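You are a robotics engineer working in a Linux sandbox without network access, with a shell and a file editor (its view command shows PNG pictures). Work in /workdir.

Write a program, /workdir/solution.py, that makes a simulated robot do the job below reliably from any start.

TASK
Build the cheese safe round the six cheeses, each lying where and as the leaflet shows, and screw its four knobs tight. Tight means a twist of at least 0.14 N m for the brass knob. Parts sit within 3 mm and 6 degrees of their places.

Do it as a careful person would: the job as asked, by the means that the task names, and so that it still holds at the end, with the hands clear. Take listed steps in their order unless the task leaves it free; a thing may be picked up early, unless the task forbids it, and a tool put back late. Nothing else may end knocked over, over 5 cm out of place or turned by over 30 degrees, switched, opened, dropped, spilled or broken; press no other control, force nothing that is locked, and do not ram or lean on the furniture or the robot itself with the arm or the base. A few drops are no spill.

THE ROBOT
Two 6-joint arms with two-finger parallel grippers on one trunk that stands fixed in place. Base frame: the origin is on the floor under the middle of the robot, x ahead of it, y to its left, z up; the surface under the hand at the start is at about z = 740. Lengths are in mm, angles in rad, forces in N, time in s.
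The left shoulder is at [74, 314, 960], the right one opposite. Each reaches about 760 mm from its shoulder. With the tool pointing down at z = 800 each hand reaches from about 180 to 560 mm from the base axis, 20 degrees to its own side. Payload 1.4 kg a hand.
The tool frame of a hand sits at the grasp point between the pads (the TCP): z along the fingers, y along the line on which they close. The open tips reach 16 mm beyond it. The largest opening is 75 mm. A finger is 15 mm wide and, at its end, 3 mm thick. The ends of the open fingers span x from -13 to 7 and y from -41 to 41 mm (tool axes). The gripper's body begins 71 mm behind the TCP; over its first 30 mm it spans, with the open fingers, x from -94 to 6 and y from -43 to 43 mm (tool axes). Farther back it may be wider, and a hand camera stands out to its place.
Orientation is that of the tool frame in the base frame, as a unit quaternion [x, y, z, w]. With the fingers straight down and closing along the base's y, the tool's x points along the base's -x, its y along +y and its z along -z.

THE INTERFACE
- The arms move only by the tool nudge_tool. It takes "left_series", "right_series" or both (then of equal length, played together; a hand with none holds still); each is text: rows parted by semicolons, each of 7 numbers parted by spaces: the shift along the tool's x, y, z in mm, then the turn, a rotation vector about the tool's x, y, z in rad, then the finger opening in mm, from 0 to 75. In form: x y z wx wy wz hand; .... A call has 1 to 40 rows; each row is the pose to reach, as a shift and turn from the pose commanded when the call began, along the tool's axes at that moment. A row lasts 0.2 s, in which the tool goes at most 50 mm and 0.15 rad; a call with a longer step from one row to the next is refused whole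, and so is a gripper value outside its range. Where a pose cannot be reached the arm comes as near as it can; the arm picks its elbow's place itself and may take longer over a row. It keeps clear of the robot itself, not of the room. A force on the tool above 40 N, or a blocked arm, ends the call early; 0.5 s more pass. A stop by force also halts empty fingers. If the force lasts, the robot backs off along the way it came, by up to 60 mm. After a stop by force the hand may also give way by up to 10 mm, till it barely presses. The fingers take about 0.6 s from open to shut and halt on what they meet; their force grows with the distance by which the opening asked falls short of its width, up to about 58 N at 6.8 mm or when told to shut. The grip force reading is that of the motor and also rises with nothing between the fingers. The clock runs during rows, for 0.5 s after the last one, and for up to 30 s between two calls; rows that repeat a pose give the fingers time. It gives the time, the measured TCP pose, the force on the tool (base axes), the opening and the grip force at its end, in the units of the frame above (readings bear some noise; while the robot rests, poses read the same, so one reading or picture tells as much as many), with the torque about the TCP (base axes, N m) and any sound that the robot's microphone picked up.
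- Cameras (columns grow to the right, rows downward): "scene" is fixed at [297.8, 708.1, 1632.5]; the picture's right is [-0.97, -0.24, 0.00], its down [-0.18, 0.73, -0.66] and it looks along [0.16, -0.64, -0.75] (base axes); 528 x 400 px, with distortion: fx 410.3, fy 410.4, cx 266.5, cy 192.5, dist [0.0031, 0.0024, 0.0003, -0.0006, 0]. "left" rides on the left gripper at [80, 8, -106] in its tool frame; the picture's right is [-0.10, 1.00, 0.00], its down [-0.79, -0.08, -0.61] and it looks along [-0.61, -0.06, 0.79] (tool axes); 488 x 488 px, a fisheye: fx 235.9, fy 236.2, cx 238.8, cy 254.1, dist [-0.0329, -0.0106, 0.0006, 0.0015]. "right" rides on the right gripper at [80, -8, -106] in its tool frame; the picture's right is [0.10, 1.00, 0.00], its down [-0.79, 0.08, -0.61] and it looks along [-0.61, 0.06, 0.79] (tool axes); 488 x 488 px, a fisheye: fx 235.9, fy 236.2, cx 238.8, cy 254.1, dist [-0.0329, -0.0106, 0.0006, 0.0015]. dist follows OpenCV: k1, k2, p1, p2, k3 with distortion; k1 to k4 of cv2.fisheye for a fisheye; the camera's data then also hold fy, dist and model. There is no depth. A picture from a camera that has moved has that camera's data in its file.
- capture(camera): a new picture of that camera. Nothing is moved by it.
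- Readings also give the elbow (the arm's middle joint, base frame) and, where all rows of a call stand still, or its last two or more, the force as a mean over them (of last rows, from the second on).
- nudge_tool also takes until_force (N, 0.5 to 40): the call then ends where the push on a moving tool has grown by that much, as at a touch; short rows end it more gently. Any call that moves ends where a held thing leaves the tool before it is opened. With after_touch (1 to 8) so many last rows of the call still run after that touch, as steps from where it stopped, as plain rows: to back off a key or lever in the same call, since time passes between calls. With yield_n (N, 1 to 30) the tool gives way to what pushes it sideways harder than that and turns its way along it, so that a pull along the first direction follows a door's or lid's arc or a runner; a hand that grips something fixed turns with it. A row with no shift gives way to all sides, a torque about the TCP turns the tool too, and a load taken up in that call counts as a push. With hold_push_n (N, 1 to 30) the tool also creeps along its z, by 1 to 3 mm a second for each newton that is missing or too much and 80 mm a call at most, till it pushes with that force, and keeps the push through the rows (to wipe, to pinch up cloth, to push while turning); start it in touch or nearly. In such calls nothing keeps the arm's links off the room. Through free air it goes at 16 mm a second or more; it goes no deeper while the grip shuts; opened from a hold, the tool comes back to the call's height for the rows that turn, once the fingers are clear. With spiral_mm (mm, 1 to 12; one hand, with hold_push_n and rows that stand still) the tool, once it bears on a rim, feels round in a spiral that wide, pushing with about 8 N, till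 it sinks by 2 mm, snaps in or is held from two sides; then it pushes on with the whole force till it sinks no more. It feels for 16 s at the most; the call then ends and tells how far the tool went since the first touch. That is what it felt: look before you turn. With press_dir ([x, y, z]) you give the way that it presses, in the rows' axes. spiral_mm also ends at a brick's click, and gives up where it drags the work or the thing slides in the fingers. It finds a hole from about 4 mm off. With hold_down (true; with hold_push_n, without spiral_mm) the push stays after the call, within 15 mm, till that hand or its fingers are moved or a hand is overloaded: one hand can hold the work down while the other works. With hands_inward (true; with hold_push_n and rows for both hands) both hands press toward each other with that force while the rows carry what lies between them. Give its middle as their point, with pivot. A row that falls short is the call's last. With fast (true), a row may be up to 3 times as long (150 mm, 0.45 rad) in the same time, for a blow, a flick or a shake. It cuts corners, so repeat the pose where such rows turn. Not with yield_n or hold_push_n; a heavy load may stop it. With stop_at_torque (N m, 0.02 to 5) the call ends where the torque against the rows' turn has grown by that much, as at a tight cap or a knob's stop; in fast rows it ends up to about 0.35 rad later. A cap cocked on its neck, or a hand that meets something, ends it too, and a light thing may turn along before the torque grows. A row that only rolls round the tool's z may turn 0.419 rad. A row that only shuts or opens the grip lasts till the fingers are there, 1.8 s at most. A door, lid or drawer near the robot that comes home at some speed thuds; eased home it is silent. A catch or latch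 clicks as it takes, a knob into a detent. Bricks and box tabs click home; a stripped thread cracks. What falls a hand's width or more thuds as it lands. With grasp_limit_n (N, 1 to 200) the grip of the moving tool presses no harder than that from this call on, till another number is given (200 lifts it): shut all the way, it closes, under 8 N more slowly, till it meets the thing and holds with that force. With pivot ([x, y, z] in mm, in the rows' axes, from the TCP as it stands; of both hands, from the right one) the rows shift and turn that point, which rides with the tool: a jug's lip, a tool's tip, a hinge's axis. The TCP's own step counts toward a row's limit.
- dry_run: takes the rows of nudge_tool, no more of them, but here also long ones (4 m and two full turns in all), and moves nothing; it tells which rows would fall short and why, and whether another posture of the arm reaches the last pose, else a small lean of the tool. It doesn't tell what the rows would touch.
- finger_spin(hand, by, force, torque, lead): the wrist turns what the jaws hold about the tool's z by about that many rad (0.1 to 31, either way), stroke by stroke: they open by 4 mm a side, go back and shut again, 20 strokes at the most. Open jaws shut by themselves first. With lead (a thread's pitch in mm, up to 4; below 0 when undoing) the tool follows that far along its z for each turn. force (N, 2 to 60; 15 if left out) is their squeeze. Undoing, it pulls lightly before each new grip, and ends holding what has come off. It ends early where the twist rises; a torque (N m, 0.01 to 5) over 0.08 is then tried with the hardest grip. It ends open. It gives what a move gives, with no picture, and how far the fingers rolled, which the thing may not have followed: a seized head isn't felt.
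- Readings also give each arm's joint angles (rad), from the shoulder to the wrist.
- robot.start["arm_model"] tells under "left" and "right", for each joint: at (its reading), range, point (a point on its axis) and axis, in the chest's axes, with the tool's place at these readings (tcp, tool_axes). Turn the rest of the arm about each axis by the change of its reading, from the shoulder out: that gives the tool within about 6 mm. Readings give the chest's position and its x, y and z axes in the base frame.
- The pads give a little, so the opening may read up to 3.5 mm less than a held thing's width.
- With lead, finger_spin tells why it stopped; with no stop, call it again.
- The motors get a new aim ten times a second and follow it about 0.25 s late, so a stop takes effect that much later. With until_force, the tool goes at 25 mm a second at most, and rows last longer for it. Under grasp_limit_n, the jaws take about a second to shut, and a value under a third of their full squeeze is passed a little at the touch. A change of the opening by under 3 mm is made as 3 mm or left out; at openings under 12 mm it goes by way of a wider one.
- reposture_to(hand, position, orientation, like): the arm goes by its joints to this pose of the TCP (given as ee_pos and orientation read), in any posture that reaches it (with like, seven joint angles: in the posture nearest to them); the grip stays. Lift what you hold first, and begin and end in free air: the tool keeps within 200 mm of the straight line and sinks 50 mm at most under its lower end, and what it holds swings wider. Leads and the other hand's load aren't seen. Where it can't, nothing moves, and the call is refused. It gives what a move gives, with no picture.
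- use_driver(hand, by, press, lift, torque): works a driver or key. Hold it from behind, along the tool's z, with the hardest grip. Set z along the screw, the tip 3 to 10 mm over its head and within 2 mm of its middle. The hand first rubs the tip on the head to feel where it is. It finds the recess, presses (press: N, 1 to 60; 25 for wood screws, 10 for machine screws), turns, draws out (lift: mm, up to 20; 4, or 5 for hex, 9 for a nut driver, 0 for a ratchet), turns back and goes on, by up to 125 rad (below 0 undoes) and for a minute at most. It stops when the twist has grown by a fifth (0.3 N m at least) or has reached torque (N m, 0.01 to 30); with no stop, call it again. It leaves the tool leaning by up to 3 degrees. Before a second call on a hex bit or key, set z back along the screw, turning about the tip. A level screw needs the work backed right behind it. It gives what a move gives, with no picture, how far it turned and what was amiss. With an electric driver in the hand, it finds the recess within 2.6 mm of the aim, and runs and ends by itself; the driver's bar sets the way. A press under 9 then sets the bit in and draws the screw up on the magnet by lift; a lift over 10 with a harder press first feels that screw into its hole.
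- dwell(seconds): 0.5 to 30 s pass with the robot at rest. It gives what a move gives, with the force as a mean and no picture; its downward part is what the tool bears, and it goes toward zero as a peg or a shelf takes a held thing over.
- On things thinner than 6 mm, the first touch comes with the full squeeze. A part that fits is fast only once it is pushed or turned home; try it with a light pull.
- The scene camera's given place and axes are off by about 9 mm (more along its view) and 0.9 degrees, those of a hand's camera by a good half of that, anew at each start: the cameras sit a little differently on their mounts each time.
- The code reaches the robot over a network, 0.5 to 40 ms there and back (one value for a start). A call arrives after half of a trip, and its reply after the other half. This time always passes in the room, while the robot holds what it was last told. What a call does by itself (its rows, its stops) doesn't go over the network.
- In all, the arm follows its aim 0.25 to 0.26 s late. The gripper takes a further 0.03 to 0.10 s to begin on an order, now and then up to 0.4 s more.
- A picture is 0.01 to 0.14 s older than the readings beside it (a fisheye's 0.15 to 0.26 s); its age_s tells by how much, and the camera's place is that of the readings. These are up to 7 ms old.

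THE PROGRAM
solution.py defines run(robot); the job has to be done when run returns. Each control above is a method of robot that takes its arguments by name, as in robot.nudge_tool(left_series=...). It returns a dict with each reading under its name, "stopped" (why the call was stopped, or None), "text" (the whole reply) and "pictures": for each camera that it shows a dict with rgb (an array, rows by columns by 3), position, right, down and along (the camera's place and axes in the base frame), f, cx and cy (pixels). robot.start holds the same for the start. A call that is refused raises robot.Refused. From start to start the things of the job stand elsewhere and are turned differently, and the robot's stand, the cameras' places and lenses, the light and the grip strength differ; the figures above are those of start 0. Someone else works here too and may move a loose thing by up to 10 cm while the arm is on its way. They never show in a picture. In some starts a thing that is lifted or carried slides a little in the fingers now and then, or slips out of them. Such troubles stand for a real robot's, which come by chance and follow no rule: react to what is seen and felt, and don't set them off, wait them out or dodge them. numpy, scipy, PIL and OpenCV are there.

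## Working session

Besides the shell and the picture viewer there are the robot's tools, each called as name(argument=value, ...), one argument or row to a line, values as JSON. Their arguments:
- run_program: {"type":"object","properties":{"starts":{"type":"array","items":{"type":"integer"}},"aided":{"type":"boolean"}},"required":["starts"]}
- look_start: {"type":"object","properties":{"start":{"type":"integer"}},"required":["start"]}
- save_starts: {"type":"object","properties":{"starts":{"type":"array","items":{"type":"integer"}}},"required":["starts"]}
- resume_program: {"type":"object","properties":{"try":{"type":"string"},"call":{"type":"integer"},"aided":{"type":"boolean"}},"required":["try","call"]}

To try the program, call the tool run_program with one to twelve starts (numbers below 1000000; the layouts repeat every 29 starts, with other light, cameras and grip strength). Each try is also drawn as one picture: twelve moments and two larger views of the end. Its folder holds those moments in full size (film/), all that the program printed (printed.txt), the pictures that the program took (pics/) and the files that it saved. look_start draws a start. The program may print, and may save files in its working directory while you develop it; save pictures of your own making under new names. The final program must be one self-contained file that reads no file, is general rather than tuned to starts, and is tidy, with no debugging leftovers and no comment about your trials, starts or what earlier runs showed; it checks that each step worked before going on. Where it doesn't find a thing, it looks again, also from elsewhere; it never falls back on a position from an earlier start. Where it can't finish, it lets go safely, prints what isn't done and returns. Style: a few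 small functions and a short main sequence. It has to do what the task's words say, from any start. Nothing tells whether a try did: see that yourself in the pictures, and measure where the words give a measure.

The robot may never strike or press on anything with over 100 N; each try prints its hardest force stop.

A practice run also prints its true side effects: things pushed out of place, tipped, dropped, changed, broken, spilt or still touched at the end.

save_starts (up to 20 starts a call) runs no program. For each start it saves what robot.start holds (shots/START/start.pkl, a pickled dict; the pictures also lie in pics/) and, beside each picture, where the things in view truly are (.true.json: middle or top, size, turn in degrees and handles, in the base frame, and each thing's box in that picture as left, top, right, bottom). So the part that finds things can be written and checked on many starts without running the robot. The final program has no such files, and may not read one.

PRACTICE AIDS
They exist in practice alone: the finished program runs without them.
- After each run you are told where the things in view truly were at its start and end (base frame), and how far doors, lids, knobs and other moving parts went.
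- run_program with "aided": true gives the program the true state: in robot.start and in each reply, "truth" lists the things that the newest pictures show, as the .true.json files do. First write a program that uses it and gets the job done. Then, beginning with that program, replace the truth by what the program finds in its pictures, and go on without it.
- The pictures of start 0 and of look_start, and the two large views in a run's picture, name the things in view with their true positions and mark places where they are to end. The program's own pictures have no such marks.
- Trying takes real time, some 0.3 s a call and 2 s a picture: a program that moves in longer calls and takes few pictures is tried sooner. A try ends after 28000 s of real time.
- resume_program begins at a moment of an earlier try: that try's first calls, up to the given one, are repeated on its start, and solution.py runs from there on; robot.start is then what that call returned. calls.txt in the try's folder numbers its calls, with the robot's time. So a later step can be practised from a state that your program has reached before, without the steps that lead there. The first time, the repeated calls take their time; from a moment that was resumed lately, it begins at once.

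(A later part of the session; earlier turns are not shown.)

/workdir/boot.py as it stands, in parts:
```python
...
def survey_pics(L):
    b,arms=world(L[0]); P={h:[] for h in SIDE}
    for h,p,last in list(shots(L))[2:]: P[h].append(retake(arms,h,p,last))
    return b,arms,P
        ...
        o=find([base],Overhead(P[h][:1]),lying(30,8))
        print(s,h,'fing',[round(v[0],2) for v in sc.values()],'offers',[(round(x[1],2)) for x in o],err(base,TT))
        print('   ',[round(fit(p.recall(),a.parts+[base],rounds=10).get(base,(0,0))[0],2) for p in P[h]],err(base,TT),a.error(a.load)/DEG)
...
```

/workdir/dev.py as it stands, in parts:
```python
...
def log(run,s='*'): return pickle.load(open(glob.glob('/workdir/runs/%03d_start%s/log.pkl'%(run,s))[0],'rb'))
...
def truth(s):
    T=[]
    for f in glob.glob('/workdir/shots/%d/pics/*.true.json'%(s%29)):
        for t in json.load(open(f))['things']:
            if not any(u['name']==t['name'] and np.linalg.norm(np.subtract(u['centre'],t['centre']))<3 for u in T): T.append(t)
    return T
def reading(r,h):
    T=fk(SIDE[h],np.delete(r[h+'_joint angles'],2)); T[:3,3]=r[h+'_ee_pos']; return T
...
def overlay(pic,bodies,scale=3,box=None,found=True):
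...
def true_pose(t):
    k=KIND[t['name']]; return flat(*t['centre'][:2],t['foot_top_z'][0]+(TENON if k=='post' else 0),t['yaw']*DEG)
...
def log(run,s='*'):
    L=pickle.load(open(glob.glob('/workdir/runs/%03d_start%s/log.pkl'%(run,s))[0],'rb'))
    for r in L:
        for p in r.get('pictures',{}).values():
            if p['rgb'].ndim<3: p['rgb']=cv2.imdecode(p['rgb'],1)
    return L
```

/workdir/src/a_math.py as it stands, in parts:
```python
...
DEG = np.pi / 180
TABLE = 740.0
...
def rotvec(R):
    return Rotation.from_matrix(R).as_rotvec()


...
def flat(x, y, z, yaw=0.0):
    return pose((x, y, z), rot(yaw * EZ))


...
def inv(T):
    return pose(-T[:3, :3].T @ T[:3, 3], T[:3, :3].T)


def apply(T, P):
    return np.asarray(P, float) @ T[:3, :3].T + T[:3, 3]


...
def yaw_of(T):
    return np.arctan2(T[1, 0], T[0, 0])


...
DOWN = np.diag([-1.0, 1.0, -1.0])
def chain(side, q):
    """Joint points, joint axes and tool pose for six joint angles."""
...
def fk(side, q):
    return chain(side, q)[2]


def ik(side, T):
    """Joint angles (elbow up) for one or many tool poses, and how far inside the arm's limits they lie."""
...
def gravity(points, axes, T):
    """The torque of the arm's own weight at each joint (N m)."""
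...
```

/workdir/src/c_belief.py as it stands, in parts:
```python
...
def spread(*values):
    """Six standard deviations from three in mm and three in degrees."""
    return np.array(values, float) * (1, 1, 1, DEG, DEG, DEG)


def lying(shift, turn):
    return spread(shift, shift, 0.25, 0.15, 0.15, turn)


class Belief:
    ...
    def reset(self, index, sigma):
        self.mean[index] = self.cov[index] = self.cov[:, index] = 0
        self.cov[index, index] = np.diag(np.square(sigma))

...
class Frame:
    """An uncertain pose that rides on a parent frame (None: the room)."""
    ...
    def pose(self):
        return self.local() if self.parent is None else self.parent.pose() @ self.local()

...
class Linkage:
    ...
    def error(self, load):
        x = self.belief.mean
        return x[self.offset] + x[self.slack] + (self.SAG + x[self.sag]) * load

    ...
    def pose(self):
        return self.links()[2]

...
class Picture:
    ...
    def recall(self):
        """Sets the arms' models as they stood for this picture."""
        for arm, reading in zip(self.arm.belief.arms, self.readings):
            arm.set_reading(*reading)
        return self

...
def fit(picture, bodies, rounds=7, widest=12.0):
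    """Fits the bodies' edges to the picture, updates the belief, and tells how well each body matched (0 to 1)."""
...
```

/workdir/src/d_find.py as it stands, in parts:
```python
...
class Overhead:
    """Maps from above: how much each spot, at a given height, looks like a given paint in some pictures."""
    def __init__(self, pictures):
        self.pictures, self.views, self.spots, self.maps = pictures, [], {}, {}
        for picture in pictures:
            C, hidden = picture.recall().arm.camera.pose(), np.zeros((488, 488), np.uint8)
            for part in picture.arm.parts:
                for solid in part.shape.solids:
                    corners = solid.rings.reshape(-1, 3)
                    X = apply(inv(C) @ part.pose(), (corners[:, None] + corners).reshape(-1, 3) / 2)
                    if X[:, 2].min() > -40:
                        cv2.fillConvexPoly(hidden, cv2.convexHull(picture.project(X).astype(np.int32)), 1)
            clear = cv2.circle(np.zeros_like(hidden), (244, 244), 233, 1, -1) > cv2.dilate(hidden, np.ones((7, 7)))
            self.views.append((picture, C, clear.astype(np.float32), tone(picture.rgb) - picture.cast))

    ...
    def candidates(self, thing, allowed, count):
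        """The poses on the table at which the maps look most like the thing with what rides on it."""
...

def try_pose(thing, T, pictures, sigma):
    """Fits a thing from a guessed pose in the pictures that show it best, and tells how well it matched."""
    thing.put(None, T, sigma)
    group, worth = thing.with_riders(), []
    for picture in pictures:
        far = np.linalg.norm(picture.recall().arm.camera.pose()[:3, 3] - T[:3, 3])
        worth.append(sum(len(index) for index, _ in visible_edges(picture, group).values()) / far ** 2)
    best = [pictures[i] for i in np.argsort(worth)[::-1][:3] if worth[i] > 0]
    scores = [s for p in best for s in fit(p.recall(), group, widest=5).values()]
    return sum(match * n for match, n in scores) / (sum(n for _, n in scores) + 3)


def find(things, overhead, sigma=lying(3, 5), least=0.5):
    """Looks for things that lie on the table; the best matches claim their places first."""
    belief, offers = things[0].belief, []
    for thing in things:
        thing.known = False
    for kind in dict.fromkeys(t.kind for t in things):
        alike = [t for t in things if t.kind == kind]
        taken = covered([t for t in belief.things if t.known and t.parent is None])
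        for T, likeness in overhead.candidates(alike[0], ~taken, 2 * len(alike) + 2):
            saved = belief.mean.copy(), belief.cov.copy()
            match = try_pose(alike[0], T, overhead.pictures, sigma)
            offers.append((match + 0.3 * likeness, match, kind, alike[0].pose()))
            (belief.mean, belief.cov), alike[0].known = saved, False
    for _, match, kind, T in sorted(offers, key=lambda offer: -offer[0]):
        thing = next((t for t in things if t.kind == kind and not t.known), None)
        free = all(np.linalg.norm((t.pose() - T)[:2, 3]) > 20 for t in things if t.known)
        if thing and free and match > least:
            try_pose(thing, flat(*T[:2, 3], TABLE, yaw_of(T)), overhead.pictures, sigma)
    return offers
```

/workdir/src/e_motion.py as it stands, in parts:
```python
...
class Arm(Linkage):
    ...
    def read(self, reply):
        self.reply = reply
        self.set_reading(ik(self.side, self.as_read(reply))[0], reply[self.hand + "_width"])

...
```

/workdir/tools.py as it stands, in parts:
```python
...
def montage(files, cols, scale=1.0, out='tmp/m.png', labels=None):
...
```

View /workdir/tmp/m.png

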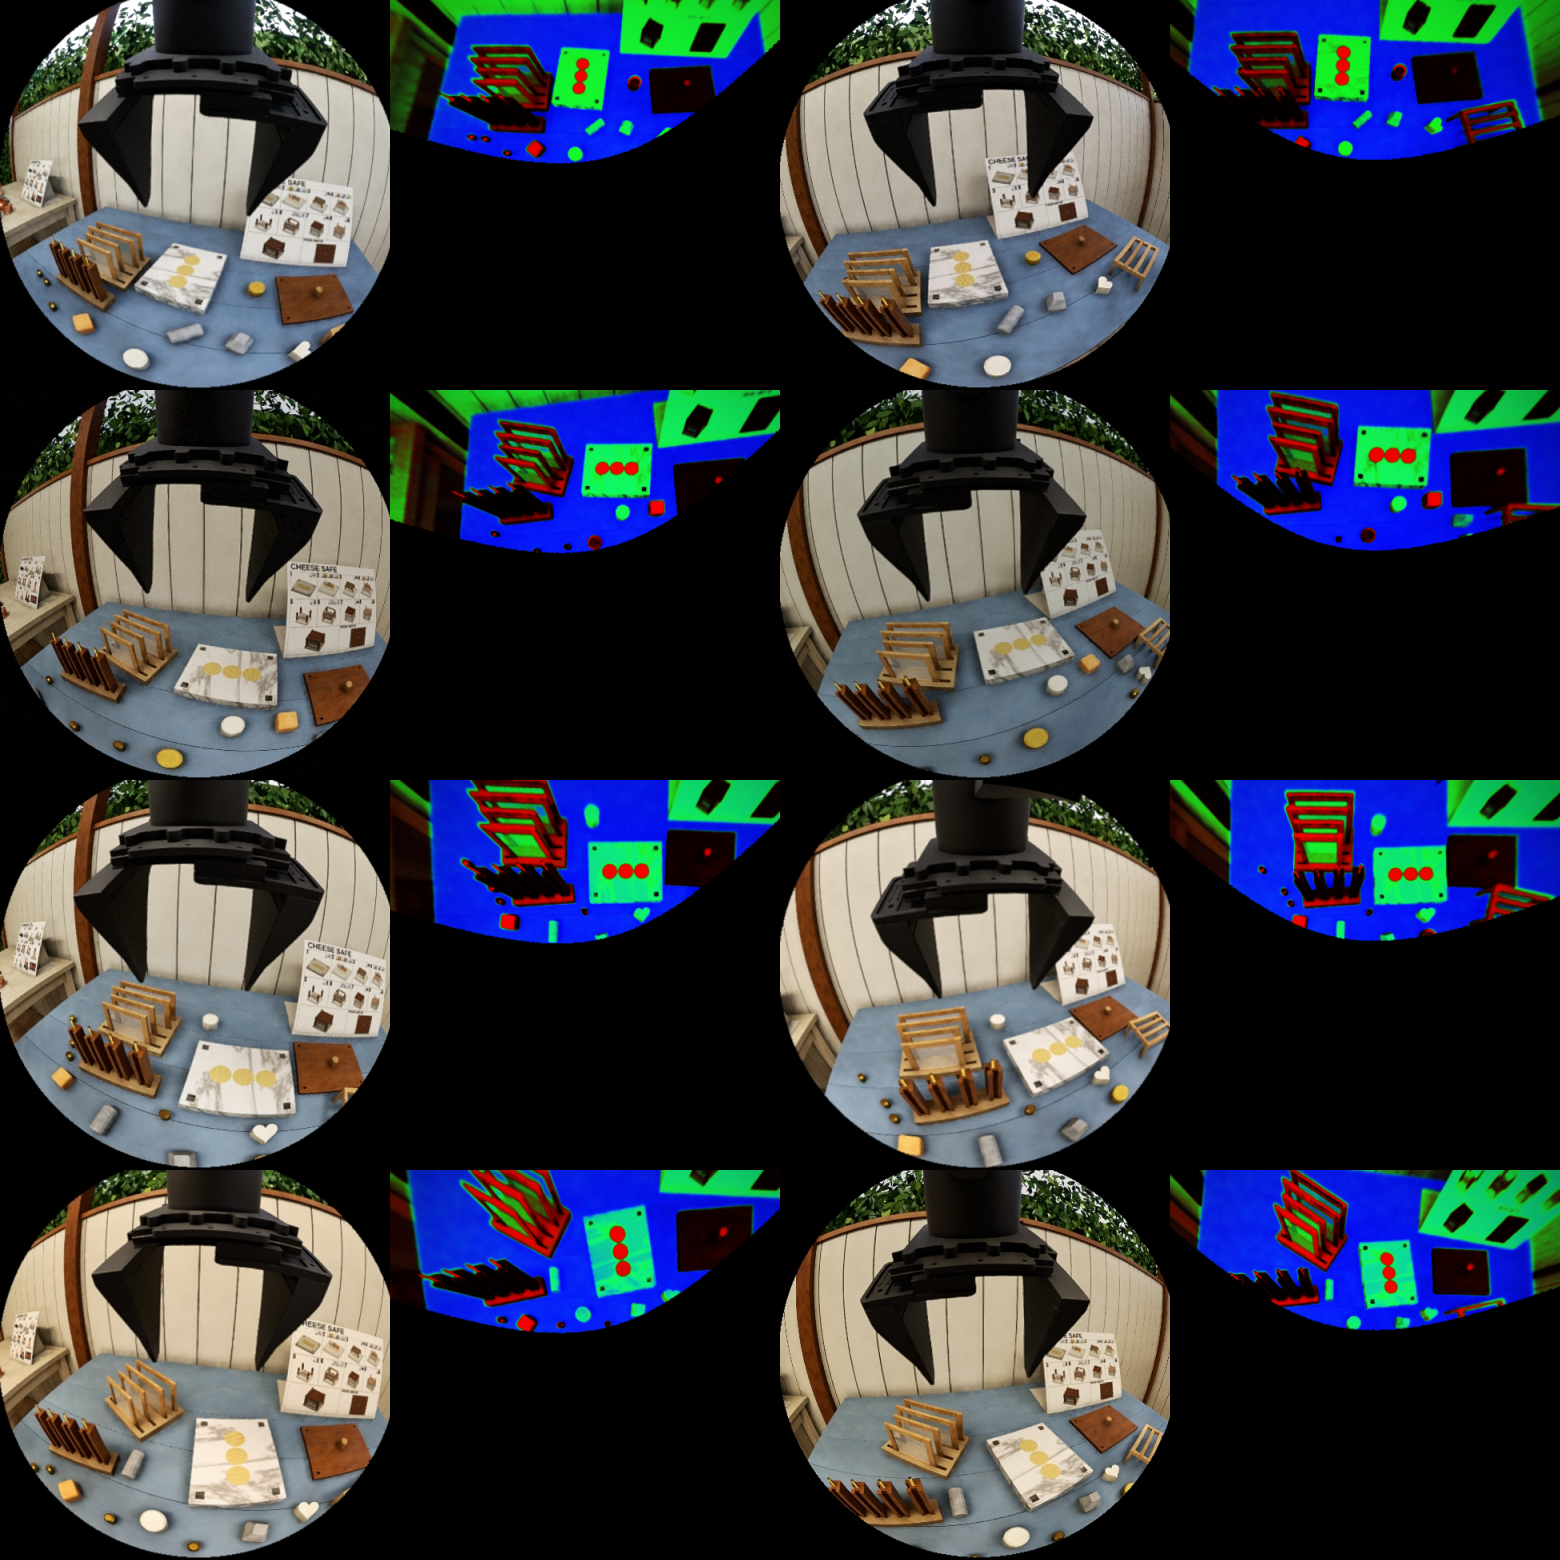

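```bash
cd /workdir && cat > z.py <<'E'
from boot import *
for s in (0,3,9,21):
    L=log(17,s); b,arms,P=survey_pics(L); TT=truth(s)
    base=Frame(b,'base'); b.things.append(base)
    for h in ('right','left'):
        p=P[h][0]; a=arms[h]
        for k in range(2):
            o=Overhead([p]); c=o.candidates(base,True,3)
            print(s,h,[(T[:2,3],int(yaw_of(T)/DEG),round(float(v),2)) for T,v in c], b.mean[a.camera.index]/spread(1,1,1,1,1,1))
            fit(p.recall(),a.parts,rounds=10)
E
python z.py
```

```text
0 right [(array([594., -43.]), 174, 0.27), (array([612., -46.]), 174, 0.26), (array([576., -43.]), 6, 0.22)] [0. 0. 0. 0. 0. 0.]
0 right [(array([612., -43.]), 0, 0.26), (array([594., -40.]), 174, 0.24), (array([630., -46.]), 174, 0.22)] [-1.66  2.18  4.94 -0.04  0.21 -0.19]
0 left [(array([636.,  26.]), 0, 0.44), (array([654.,  20.]), 174, 0.32), (array([633.,   8.]), 6, 0.29)] [0. 0. 0. 0. 0. 0.]
0 left [] [ 2.79 -4.98 -2.76 -0.13  0.38  0.15]
3 right [(array([ 600., -157.]), 90, 0.54), (array([ 582., -163.]), 78, 0.3), (array([ 618., -163.]), 102, 0.3)] [0. 0. 0. 0. 0. 0.]
3 right [(array([ 597., -157.]), 90, 0.5), (array([ 579., -157.]), 96, 0.36), (array([ 615., -160.]), 114, 0.27)] [-1.25 -1.79  0.79  0.56  0.32 -0.31]
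3 left [(array([ 639., -145.]), 78, 0.44), (array([ 642., -142.]), 114, 0.35), (array([ 660., -139.]), 108, 0.32)] [0. 0. 0. 0. 0. 0.]
3 left [] [-1.8  -0.15 -4.58 -0.15  0.   -0.49]
9 right [(array([ 552., -190.]), 90, 0.57), (array([ 561., -169.]), 102, 0.42), (array([ 570., -193.]), 96, 0.4)] [0. 0. 0. 0. 0. 0.]
9 right [(array([ 561., -187.]), 90, 0.61), (array([ 570., -166.]), 102, 0.4), (array([ 579., -184.]), 108, 0.35)] [-4.   -2.97  7.55 -0.48  0.07  0.43]
9 left [(array([ 546., -205.]), 90, 0.54), (array([ 543., -184.]), 96, 0.38), (array([ 564., -202.]), 102, 0.32)] [0. 0. 0. 0. 0. 0.]
9 left [(array([738., 191.]), 30, 0.08), (array([690., 191.]), 30, 0.06), (array([720., 185.]), 30, 0.05)] [ 5.56  5.47 -7.97 -0.21  0.46  0.19]
21 right [(array([ 582., -172.]), 6, 0.52), (array([ 600., -172.]), 6, 0.39), (array([ 564., -178.]), 0, 0.38)] [0. 0. 0. 0. 0. 0.]
21 right [(array([ 567., -163.]), 12, 0.57), (array([ 585., -160.]), 6, 0.42), (array([ 549., -166.]), 6, 0.36)] [ 5.37 -7.99  4.42  0.59  0.28  0.07]
21 left [(array([ 513., -136.]), 12, 0.44), (array([ 513., -115.]), 6, 0.29), (array([ 531., -133.]), 174, 0.28)] [0. 0. 0. 0. 0. 0.]
21 left [] [-0.16  2.94 -5.33 -0.12  0.57 -0.02]
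```

```bash
cd /workdir && python - <<'E'
p='src/d_find.py'; s=open(p).read()
s=s.replace("if X[:, 2].min() > -40:","if np.linalg.norm(X.mean(0)) > 50:")
s=s.replace('''def try_pose(thing, T, pictures, sigma):''','''def try_pose(thing, T, pictures, sigma):''')
s=s.replace('''fit(p.recall(), group, widest=5).values()''','''fit(p.recall(), group, *((12, 12) if sigma[0] > 10 else (7, 5))).values()''')
s=s.replace('''offers.append((match + 0.3 * likeness, match, kind, alike[0].pose()))''','''offers.append((match + 0.3 * likeness, match, kind, T, alike[0].pose()))''')
s=s.replace('''for _, match, kind, T in sorted''','''for _, match, kind, guess, T in sorted''').replace('''try_pose(thing, flat(*T[:2, 3], TABLE, yaw_of(T)), overhead.pictures, sigma)''','''try_pose(thing, guess, overhead.pictures, sigma)''')
open(p,'w').write(s)
E
sed -i 's/round(v\[0\],2)/round(float(v[0]),2)/; s/(round(x\[1\],2))/round(float(x[1]),2)/; s/round(fit(\(.*\))\.get(base,(0,0))\[0\],2)/round(float(fit(\1).get(base,(0,0))[0]),2)/' boot.py
export OMP_NUM_THREADS=1; python boot.py 17 0 3 9 14 17 21
```

```text
0 right fing [0.63, 0.6] offers [0.82, 0.82, 0.82, 0.82] [ 19.35 -20.8    0.    -1.61]
    [0.82, 0.85, 0.83, 0.8, 0.84, 0.82] [26.89 -3.51 -0.01 -0.21] [ 0.    0.01 -0.5  -5.77  0.48 -2.41]
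0 left fing [0.55, 0.51] offers [0.88, 0.88, 0.88, 0.88] [12.09 17.06  0.    1.04]
    [0.89, 0.78, 0.88, 0.74, 0.6, 0.48] [13.5   7.76 -0.01  0.25] [ 0.09  0.46  0.01 -2.36  1.67 -1.58]
    [0.81, 0.85, 0.83, 0.8, 0.84, 0.83] [18.8  14.06 -0.03  1.05] 2.2267844676971436
3 right fing [0.41, 0.37] offers [0.91, 0.9, 0.9, 0.9] [14.63 -3.76  0.   -0.2 ]
    [0.91, 0.86, 0.89, 0.84, 0.84, 0.84] [13.19  3.96 -0.01  0.42] [ 0.17 -0.01  0.31 -3.79 -0.76  2.51]
3 left fing [0.5, 0.45] offers [0.88, 0.88, 0.88, 0.88] [-7.31 -4.67 -0.01 -1.26]
    [0.89, 0.87, 0.88, 0.87, 0.79, 0.52] [-6.41  2.41 -0.01  0.25] [ 0.18  0.29  0.14  2.05  1.15 -1.87]
    [0.91, 0.86, 0.89, 0.84, 0.84, 0.84] [ 8.72 15.66 -0.04  1.67] 2.3119897842407227
9 right fing [0.66, 0.68] offers [0.89, 0.89, 0.89, 0.89] [-1.97  5.01 -0.01  2.01]
    [0.89, 0.88, 0.87, 0.83, 0.85, 0.82] [-11.07  -0.34  -0.     0.17] [-0.    0.18  0.3   2.9   0.16  0.82]
9 left fing [0.68, 0.69] offers [0.86, 0.86, 0.86, 0.86] [ 1.25  2.8  -0.01  0.17]
    [0.87, 0.73, 0.85, 0.73, 0.56, 0.58] [-2.37 -0.08 -0.01  0.28] [-0.01  0.35  0.25  0.77 -0.28 -1.01]
    [0.89, 0.88, 0.87, 0.83, 0.85, 0.82] [-9.16 -4.99 -0.01 -0.38] 2.4570298194885254
14 right fing [0.44, 0.51] offers [0.86, 0.86, 0.86, 0.86] [-1.94 16.86 -0.    4.25]
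    [0.87, 0.87, 0.88, 0.85, 0.82, 0.75] [ 4.46  1.76 -0.01 -0.43] [-0.06  0.4  -0.57  0.37  0.17  7.56]
14 left fing [0.45, 0.46] offers [0.89, 0.89, 0.89, 0.89] [  2.62 -14.69  -0.    -2.99]
    [0.9, 0.83, 0.89, 0.82, 0.77, 0.67] [ 2.08 -2.1   0.    0.11] [ 0.11 -0.04  0.15  0.32  0.78  5.17]
    [0.87, 0.87, 0.87, 0.85, 0.82, 0.75] [ 2.97  1.    0.01 -0.04] 2.370363235473633
17 right fing [0.64, 0.65] offers [0.85, 0.85, 0.85, 0.85] [ 0.4   4.99 -0.    3.89]
    [0.86, 0.83, 0.85, 0.81, 0.81, 0.75] [ 3.86 -4.35 -0.01 -0.87] [ 0.06  0.49 -0.06  0.02  2.11  4.72]
17 left fing [0.71, 0.25] offers [0.71, 0.71, 0.71, 0.15] [ 9.64 10.34 -0.01  2.39]
    [0.72, 0.3, 0.14, 0.27, 0.13, 0.13] [ 2.15 26.67 -0.01  6.85] [ 0.16 -0.6   0.88  3.    1.48  2.64]
    [0.34, 0.3, 0.35, 0.38, 0.28, 0.28] [-8.54 23.07 -0.15  4.55] 2.215372085571289
21 right fing [0.62, 0.66] offers [0.85, 0.85, 0.86, 0.18] [-4.45 13.16 -0.01  2.46]
    [0.86, 0.82, 0.83, 0.81, 0.84, 0.75] [-17.09   6.63   0.    -0.06] [-0.07  0.37  0.7   3.66 -1.27  3.5 ]
21 left fing [0.61, 0.57] offers [0.87, 0.86, 0.86, 0.87] [12.41  6.46 -0.    0.7 ]
    [0.87, 0.83, 0.86, 0.84, 0.81, 0.72] [11.84 -4.23 -0.   -0.33] [-0.13  0.07 -0.28 -2.79 -1.26  0.97]
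    [0.35, 0.3, 0.28, 0.29, 0.39, 0.35] [11.62  2.69 -0.01 -0.43] 2.26412034034729
```

```bash
cd /workdir && cat > z.py <<'E'
from boot import *
out=[]
for s in (0,3,9,14,17,21):
    L=log(17,s); b,arms,P=survey_pics(L); TT=truth(s)
    base=Frame(b,'base'); b.things.append(base)
    for h in ('right','left'):
        a=arms[h]
        for p in P[h][:3]: fit(p.recall(),a.parts,rounds=10)
        find([base],Overhead(P[h][:1]),lying(30,8))
        for p in P[h]: fit(p.recall(),a.parts+[base],rounds=10)
        # camera poses relative to the base -> true room
        U=true_pose([t for t in TT if 'base' in t['name']][0])
        if abs(np.angle(np.exp(1j*(yaw_of(U)-yaw_of(base.pose())))))>2: U=U@flat(0,0,0,np.pi)
        for p in P[h]:
            sc=fit(p.recall(),a.parts+[base],rounds=7).get(base,(0,0))
            T=U@inv(base.pose())@a.pose(); R=fk(a.side,a.q); D=inv(R)@T
            if sc[0]>.7: print(s,h,'room d',T[:3,3]-R[:3,3],'tool d',D[:3,3],'rot',rotvec(D[:3,:3])/DEG,'q',a.q)
E
python z.py
```

```text
0 right room d [-8.37 13.97 16.21] tool d [ -2.76  15.21 -17.01] rot [-1.63 -6.4  -1.24] q [0.55 0.3  1.13 1.2  1.76 0.36]
0 right room d [-2.72  7.38 17.59] tool d [-11.28   4.01 -15.1 ] rot [ 4.25 -5.25 -3.19] q [ 0.28  0.03  1.66  0.99  1.47 -0.56]
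0 right room d [-5.01 12.75  9.13] tool d [ 6.5  12.55 -8.44] rot [-3.78 -5.59 -2.32] q [0.53 0.21 1.54 1.18 1.57 0.76]
0 right room d [-0.97 -7.89  9.17] tool d [-1.48 -7.95 -9.04] rot [ 1.69 -6.77 -2.37] q [-0.25  0.04  1.64  1.28  1.55 -0.14]
0 right room d [-3.94 -8.5  18.41] tool d [ -5.93  -8.21 -18.01] rot [ 2.83 -5.85 -3.78] q [-0.33  0.31  1.37  0.93  1.35 -0.37]
0 right room d [ -3.72 -11.9   19.18] tool d [  7.1   -7.25 -20.5 ] rot [ 6.32  1.27 -4.68] q [-0.5   0.08  1.67  1.08  1.25 -1.71]
0 left room d [ -6.17 -10.39   7.51] tool d [  0.1  -11.23  -8.73] rot [-0.47 -3.52  1.47] q [0.72 0.57 0.72 1.38 1.85 0.5 ]
0 left room d [-3.98 -7.58  8.52] tool d [-6.81 -6.58 -7.5 ] rot [-2.8  -2.07  2.08] q [ 0.5   0.14  1.54  0.98  1.57 -0.35]
0 left room d [-3.51 -8.98  3.14] tool d [ 5.1  -8.33 -2.7 ] rot [ 0.79 -3.77  1.66] q [0.71 0.39 1.3  1.24 1.6  0.94]
0 left room d [-2.6  -1.    5.29] tool d [ 1.65 -0.73 -5.7 ] rot [-1.23 -3.55  1.78] q [ 0.03 -0.    1.68  1.27  1.59  0.14]
3 right room d [-5.71 11.13 13.61] tool d [ -3.48  11.92 -13.69] rot [-1.47 -4.89  3.79] q [0.55 0.3  1.14 1.2  1.77 0.35]
3 right room d [-5.11  7.87 13.76] tool d [ -8.67   6.7  -12.54] rot [ 2.4  -4.88  2.32] q [ 0.28  0.02  1.66  0.99  1.47 -0.56]
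3 right room d [-1.5   9.55  8.5 ] tool d [ 2.49 10.15 -7.51] rot [-3.11 -4.29  3.24] q [0.53 0.2  1.55 1.18 1.56 0.76]
3 right room d [ 0.33 -2.87  8.33] tool d [-2.15 -2.83 -8.07] rot [ 0.29 -5.9   3.15] q [-0.24  0.04  1.65  1.28  1.55 -0.13]
3 right room d [-3.35 -4.09 17.39] tool d [ -6.23  -3.84 -16.63] rot [ 1.44 -5.27  1.93] q [-0.32  0.31  1.38  0.92  1.35 -0.36]
3 right room d [-6.83 -5.21 13.17] tool d [  3.21  -0.28 -15.39] rot [ 4.92 -0.73  1.38] q [-0.51  0.08  1.68  1.07  1.25 -1.71]
3 left room d [0.63 6.09 0.37] tool d [ 0.05  6.11 -0.53] rot [-1.92  0.82  3.1 ] q [0.71 0.56 0.73 1.37 1.84 0.5 ]
3 left room d [0.9  5.15 1.03] tool d [ 2.68  4.29 -1.69] rot [-0.47  2.02  2.6 ] q [ 0.5   0.14  1.54  0.99  1.57 -0.35]
3 left room d [1.14 7.65 0.1 ] tool d [-2.96  7.11 -0.74] rot [-2.44 -0.29  2.43] q [0.71 0.39 1.29 1.25 1.6  0.94]
3 left room d [-1.28  3.22  2.96] tool d [ 0.4   3.33 -3.08] rot [-1.19  1.36  2.38] q [0.03 0.01 1.67 1.28 1.6  0.13]
3 left room d [-1.13  1.25 -0.12] tool d [ 1.11  1.13 -0.57] rot [-0.44  1.91  2.02] q [-0.12  0.23  1.49  0.86  1.46 -0.19]
9 right room d [-0.56 -4.74 -3.87] tool d [ 3.04 -4.64  2.65] rot [1.6  2.6  0.36] q [0.55 0.3  1.14 1.2  1.76 0.35]
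9 right room d [-2.74 -2.12 -3.08] tool d [4.36 1.04 1.17] rot [-1.1   2.67  1.2 ] q [ 0.28  0.03  1.65  0.99  1.47 -0.55]
9 right room d [ 0.32 -5.31 -0.86] tool d [-1.45 -5.18  0.31] rot [2.49 1.56 1.04] q [0.53 0.21 1.54 1.18 1.57 0.76]
9 right room d [-2.69  4.56  1.76] tool d [ 2.78  4.25 -2.33] rot [-0.14  2.59  1.17] q [-0.24  0.04  1.65  1.27  1.55 -0.14]
9 right room d [-2.41  5.08 -3.12] tool d [3.27 5.3  1.59] rot [-0.72  2.71  1.63] q [-0.33  0.31  1.37  0.92  1.35 -0.37]
9 right room d [-2.54  7.16 -2.73] tool d [-5.31  5.56  2.46] rot [-2.57 -0.27  1.92] q [-0.5   0.08  1.68  1.08  1.25 -1.71]
9 left room d [-2.15  1.57  1.24] tool d [ 1.39  1.21 -2.28] rot [-0.53  0.38  1.9 ] q [0.71 0.56 0.75 1.36 1.84 0.5 ]
9 left room d [-1.4   1.66  2.78] tool d [ 0.76  0.54 -3.4 ] rot [0.07 0.53 1.62] q [ 0.5   0.15  1.53  0.99  1.57 -0.35]
9 left room d [-1.16  3.42  1.66] tool d [ 0.03  3.3  -2.21] rot [-0.89 -0.17  1.28] q [0.71 0.39 1.3  1.24 1.61 0.94]
9 left room d [-0.77  1.06  4.59] tool d [-0.18  1.14 -4.63] rot [0.21 0.1  1.38] q [ 0.03 -0.    1.68  1.28  1.6   0.13]
14 right room d [-5.3   2.44  4.74] tool d [ 1.8   3.25 -6.53] rot [ 0.06 -0.57  7.41] q [0.55 0.29 1.15 1.2  1.76 0.35]
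14 right room d [-7.61  0.68  4.99] tool d [ 1.64  5.13 -7.36] rot [ 0.31 -0.4   7.24] q [ 0.28  0.03  1.66  0.99  1.47 -0.56]
14 right room d [-1.28  1.92  5.1 ] tool d [ 0.94  2.33 -5.  ] rot [ 0.03 -0.79  7.39] q [0.53 0.2  1.55 1.18 1.56 0.77]
14 right room d [-0.97  0.22  5.49] tool d [-0.03  0.11 -5.58] rot [ 0.11 -0.73  7.48] q [-0.25  0.03  1.65  1.28  1.55 -0.14]
14 right room d [-2.8   0.61  5.42] tool d [-0.64  0.84 -6.04] rot [ 0.09 -0.37  7.38] q [-0.32  0.31  1.38  0.92  1.35 -0.36]
14 right room d [-6.99 -3.15  3.4 ] tool d [ 3.87  3.92 -6.32] rot [ 0.35 -0.22  7.27] q [-0.5   0.08  1.68  1.07  1.25 -1.71]
14 left room d [-4.97  0.04  3.18] tool d [ 2.59 -0.74 -5.25] rot [-0.7  -0.81 -4.89] q [0.72 0.57 0.73 1.37 1.84 0.5 ]
14 left room d [-7.39  1.51  2.81] tool d [ 3.98 -3.87 -5.82] rot [-0.94 -0.04 -4.86] q [ 0.5   0.14  1.53  0.99  1.57 -0.36]
14 left room d [-1.35  1.02  2.58] tool d [ 0.68  0.9  -2.87] rot [-0.48 -1.39 -5.22] q [0.71 0.4  1.28 1.25 1.6  0.94]
14 left room d [-3.32  0.47  3.13] tool d [ 2.62  0.8  -3.68] rot [-0.56 -0.81 -5.04] q [0.03 0.   1.68 1.27 1.59 0.13]
14 left room d [-5.12  0.15  4.15] tool d [ 2.06 -0.35 -6.26] rot [-0.65 -0.29 -5.03] q [-0.12  0.23  1.48  0.87  1.46 -0.19]
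17 right room d [-3.15  2.77  3.07] tool d [ 0.78  3.24 -3.99] rot [ 1.46 -1.26  3.77] q [0.55 0.3  1.14 1.2  1.76 0.35]
17 right room d [-4.   -0.97  2.86] tool d [ 1.7   1.76 -4.38] rot [1.87 0.62 3.96] q [ 0.28  0.02  1.66  0.98  1.47 -0.55]
17 right room d [0.67 0.04 1.55] tool d [-0.85  0.41 -1.4 ] rot [ 1.39 -2.17  3.97] q [0.53 0.2  1.54 1.19 1.56 0.76]
17 right room d [-0.03 -1.28  3.  ] tool d [-0.65 -1.28 -2.92] rot [ 1.66 -0.46  3.89] q [-0.25  0.03  1.65  1.27  1.55 -0.14]
17 right room d [-0.8   0.74  2.46] tool d [-0.72  0.79 -2.47] rot [1.38 0.22 4.03] q [-0.32  0.31  1.38  0.92  1.36 -0.36]
17 right room d [-4.4  -2.58  1.24] tool d [ 3.22  2.56 -3.25] rot [-0.03  1.37  3.91] q [-0.5   0.08  1.69  1.07  1.25 -1.71]
17 left room d [-11.44  -0.27   8.19] tool d [  5.54  -2.04 -12.78] rot [1.25 0.63 3.86] q [0.71 0.57 0.72 1.38 1.84 0.5 ]
21 right room d [-1.04 -9.38 -6.12] tool d [ 5.18 -9.15  4.02] rot [0.58 3.89 2.75] q [0.55 0.3  1.13 1.21 1.77 0.35]
21 right room d [-3.87 -6.36 -5.81] tool d [ 9.18 -0.51  2.18] rot [-2.82  2.66  3.92] q [ 0.28  0.02  1.66  0.98  1.47 -0.56]
21 right room d [  0.61 -10.69  -0.9 ] tool d [ -3.03 -10.31  -0.18] rot [2.19 3.01 3.8 ] q [0.53 0.2  1.54 1.19 1.57 0.76]
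21 right room d [0.82 2.97 0.14] tool d [-0.53  3.04 -0.06] rot [-1.9   3.32  3.93] q [-0.24  0.04  1.65  1.28  1.55 -0.14]
21 right room d [ 0.95  4.01 -4.99] tool d [1.54 3.94 4.89] rot [-2.67  2.94  4.64] q [-0.32  0.31  1.38  0.92  1.35 -0.37]
21 right room d [ 0.03  5.45 -6.4 ] tool d [-3.46  4.01  6.53] rot [-3.42 -2.09  4.91] q [-0.5   0.08  1.69  1.07  1.25 -1.71]
21 left room d [-8.43 -8.52  7.48] tool d [ 2.25 -9.76 -9.96] rot [ 2.05 -2.47 -1.88] q [0.71 0.57 0.72 1.38 1.84 0.5 ]
21 left room d [-6.57 -6.18  8.77] tool d [-4.43 -7.5  -9.09] rot [-0.59 -3.51 -1.03] q [ 0.5   0.14  1.53  0.99  1.57 -0.35]
21 left room d [-5.5  -8.17  5.73] tool d [ 6.44 -7.48 -5.69] rot [ 2.96 -1.65 -1.47] q [0.71 0.39 1.29 1.25 1.6  0.94]
21 left room d [-2.54 -1.55  6.1 ] tool d [ 1.5  -1.27 -6.49] rot [ 1.59 -3.66 -1.36] q [ 0.03 -0.    1.68  1.27  1.6   0.13]
21 left room d [-4.78  2.13 11.7 ] tool d [ -2.13   1.69 -12.53] rot [ 0.32 -3.74 -0.74] q [-0.12  0.23  1.48  0.87  1.46 -0.19]
21 left room d [-4.63  3.38 11.26] tool d [  1.41   0.94 -12.52] rot [-3.7  -1.56 -0.36] q [-0.26 -0.06  1.83  0.99  1.33 -1.46]
```

```bash
cd /workdir && cat > z.py <<'E'
from boot import *
out=[]
for s in (0,3,9,14,17,21):
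    L=log(17,s); b,arms,P=survey_pics(L); TT=truth(s)
    base=Frame(b,'base'); b.things.append(base)
    for h in ('right','left'):
        a=arms[h]; b.reset(a.foot.index,spread(20,20,8,.4,.8,0))
        for p in P[h][:4]: fit(p.recall(),a.parts,rounds=10)
        find([base],Overhead(P[h][:1]),lying(30,8))
        sc=[fit(p.recall(),a.parts+[base],rounds=10).get(base,(0,0))[0] for p in P[h]]
        U=true_pose([t for t in TT if 'base' in t['name']][0])
        if abs(np.angle(np.exp(1j*(yaw_of(U)-yaw_of(base.pose())))))>2: U=U@flat(0,0,0,np.pi)
        G=U@inv(base.pose())@a.foot.pose(); o=b.mean[a.offset]
        r=[]
        for T in (pose((400,300*a.side,800),DOWN),reading(L[0],h),pose((370,150*a.side,800),DOWN)):
            q=ik(a.side,T)[0]; r.append((G@fk(a.side,q+a.error(gravity(*chain(a.side,q)))))[:3,3]-T[:3,3])
        print(s,h,np.round(sc,1),'off',o/DEG,'foot',apply(G,(60,300*a.side,920))-(60,300*a.side,920),rotvec(G[:3,:3])/DEG,'res',*r)
E
python z.py
```

```text
0 right [0.8 0.8 0.8 0.8 0.8 0.8] off [-0.08 -0.06 -0.68 -6.18  0.54 -2.04] foot [-27.47  -0.32   3.8 ] [-0.21 -0.53  0.47] res [ 2.27 -1.3   3.62] [-5.58 15.12  2.91] [-0.58  9.71  2.9 ]
0 left [0.9 0.8 0.9 0.7 0.6 0.5] off [ 0.07  0.34 -0.08 -2.94  1.63 -1.58] foot [-13.05  -4.84   2.38] [-0.01 -1.19 -0.25] res [-1.65 -0.85  3.06] [-7.97  6.47  2.29] [-1.35 -4.48  2.07]
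3 right [0.9 0.9 0.9 0.8 0.8 0.8] off [ 0.22 -0.06 -0.14 -4.51 -0.44  3.01] foot [-17.01  -0.11   1.12] [-0.15 -1.59 -0.32] res [1.62 3.46 5.57] [-2.42  7.62  4.19] [-0.32  9.24  4.73]
3 left [0.9 0.9 0.9 0.9 0.8 0.5] off [ 0.16  0.22  0.04  1.52  1.15 -1.91] foot [7.36 0.16 3.01] [-0.04 -0.81 -0.28] res [-0.68  2.18  5.13] [-0.85  0.27  4.86] [0.21 5.99 4.35]
9 right [0.9 0.9 0.9 0.8 0.8 0.8] off [ 0.01 -0.11  0.12  2.61  0.15  0.91] foot [10.83  1.82  0.47] [-0.16 -0.6  -0.19] res [-2.02  0.89  3.56] [-0.11 -4.54  2.15] [-0.37 -4.51  2.61]
9 left [0.9 0.7 0.9 0.7 0.6 0.6] off [-0.01  0.19  0.19  0.27 -0.31 -1.06] foot [4.22 2.71 3.53] [ 0.13 -1.14 -0.28] res [1.08 1.24 5.61] [-0.25  2.14  4.69] [0.45 3.65 4.67]
14 right [0.9 0.9 0.9 0.8 0.8 0.7] off [-0.09  0.03 -0.96  0.25  0.25  8.07] foot [-4.6  -8.37  0.33] [-0.1  -0.63  0.79] res [-0.01  1.33  4.15] [-4.59  1.66  4.02] [-1.91  2.13  3.49]
14 left [0.9 0.8 0.9 0.8 0.8 0.7] off [ 0.16 -0.22 -0.21  0.04  0.75  5.3 ] foot [-2.39  3.09 -0.49] [-0.   -0.81 -0.05] res [-1.44 -0.15  3.53] [-3.63  0.27  2.27] [-1.1   0.16  2.87]
17 right [0.9 0.8 0.9 0.8 0.8 0.7] off [ 0.09  0.42 -0.28 -0.5   2.06  4.94] foot [-2.56 -3.71  1.78] [-0.04 -0.88  1.  ] res [-0.39  0.45  2.33] [-2.69  1.78 -1.1 ] [-0.9   0.41  1.14]
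17 left [0.7 0.3 0.1 0.2 0.2 0.1] off [0.   0.63 0.47 1.57 1.75 2.05] foot [27.41 28.91  9.86] [-0.86 -1.03 -6.37] res [13.76 -6.1  10.65] [13.06 10.05 10.43] [ 0.76  2.96 11.43]
21 right [0.9 0.8 0.8 0.8 0.8 0.8] off [ 0.01  0.09  0.33  3.45 -1.31  3.71] foot [17.08 -7.38 -1.05] [-0.01 -0.97 -0.02] res [-0.57 -0.79  3.69] [-1.34 -4.84  3.08] [-0.5  -8.81  3.17]
21 left [0.9 0.8 0.9 0.8 0.8 0.7] off [-0.09 -0.07 -0.43 -3.08 -1.33  0.92] foot [-15.14   1.58   1.41] [ 0.2  -0.84  0.38] res [0.56 0.41 3.42] [-2.6   5.95  3.13] [-0.77 -4.94  3.  ]
```

```bash
cd /workdir && cat > z.py <<'E'
from boot import *
ims=[]
for s,h in ((17,'left'),(3,'right'),(14,'left')):
    L=log(17,s); b,arms,P=survey_pics(L); a=arms[h]; p=P[h][0].recall()
    ims.append(overlay(p,a.parts,2,(90,210,400,430)))
    print(fit(p,a.parts,rounds=10).values(), b.mean[a.camera.index]/spread(1,1,1,1,1,1))
    ims.append(overlay(p,a.parts,2,(90,210,400,430)))
    for q in P[h][1:4]: print('  ',np.array(list(fit(q.recall(),a.parts,rounds=10).values())).ravel(), b.mean[a.camera.index]/spread(1,1,1,1,1,1))
montage(ims,2,1)
E
python z.py
```

```text
dict_values([(np.float64(0.7060308475320849), 67), (np.float64(0.24785103973809972), 67)]) [-8.87 -7.31 -0.23 -0.44  2.44  0.98]
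   [ 0.71 67.    0.26 67.  ] [-10.    -7.75  -0.46  -0.69   2.85   1.  ]
   [ 0.65 67.    0.3  67.  ] [-10.81  -7.84  -0.67  -0.78   3.14   0.93]
   [ 0.79 67.    0.32 67.  ] [-11.2   -7.76  -0.73  -0.76   3.27   0.89]
dict_values([(np.float64(0.411806016382795), 65), (np.float64(0.3698913268501069), 65)]) [-1.25 -1.79  0.79  0.56  0.32 -0.31]
   [ 0.34 65.    0.38 65.  ] [-1.43 -1.48  0.67  0.73  0.39 -0.32]
   [ 0.45 64.    0.5  64.  ] [-1.94 -1.04  0.6   0.91  0.58 -0.34]
   [ 0.49 64.    0.52 64.  ] [-2.15 -0.84  0.52  1.    0.67 -0.31]
dict_values([(np.float64(0.4537215800120972), 64), (np.float64(0.4638661049417752), 64)]) [-2.12  0.92 -0.25 -0.15  0.77 -0.22]
   [ 0.47 64.    0.6  64.  ] [-1.7   0.95  0.21 -0.07  0.58 -0.19]
   [ 0.71 64.    0.58 64.  ] [-1.56  0.96  0.27 -0.08  0.53 -0.16]
   [ 0.8 64.   0.7 64. ] [-1.62  1.    0.29 -0.06  0.55 -0.18]
```

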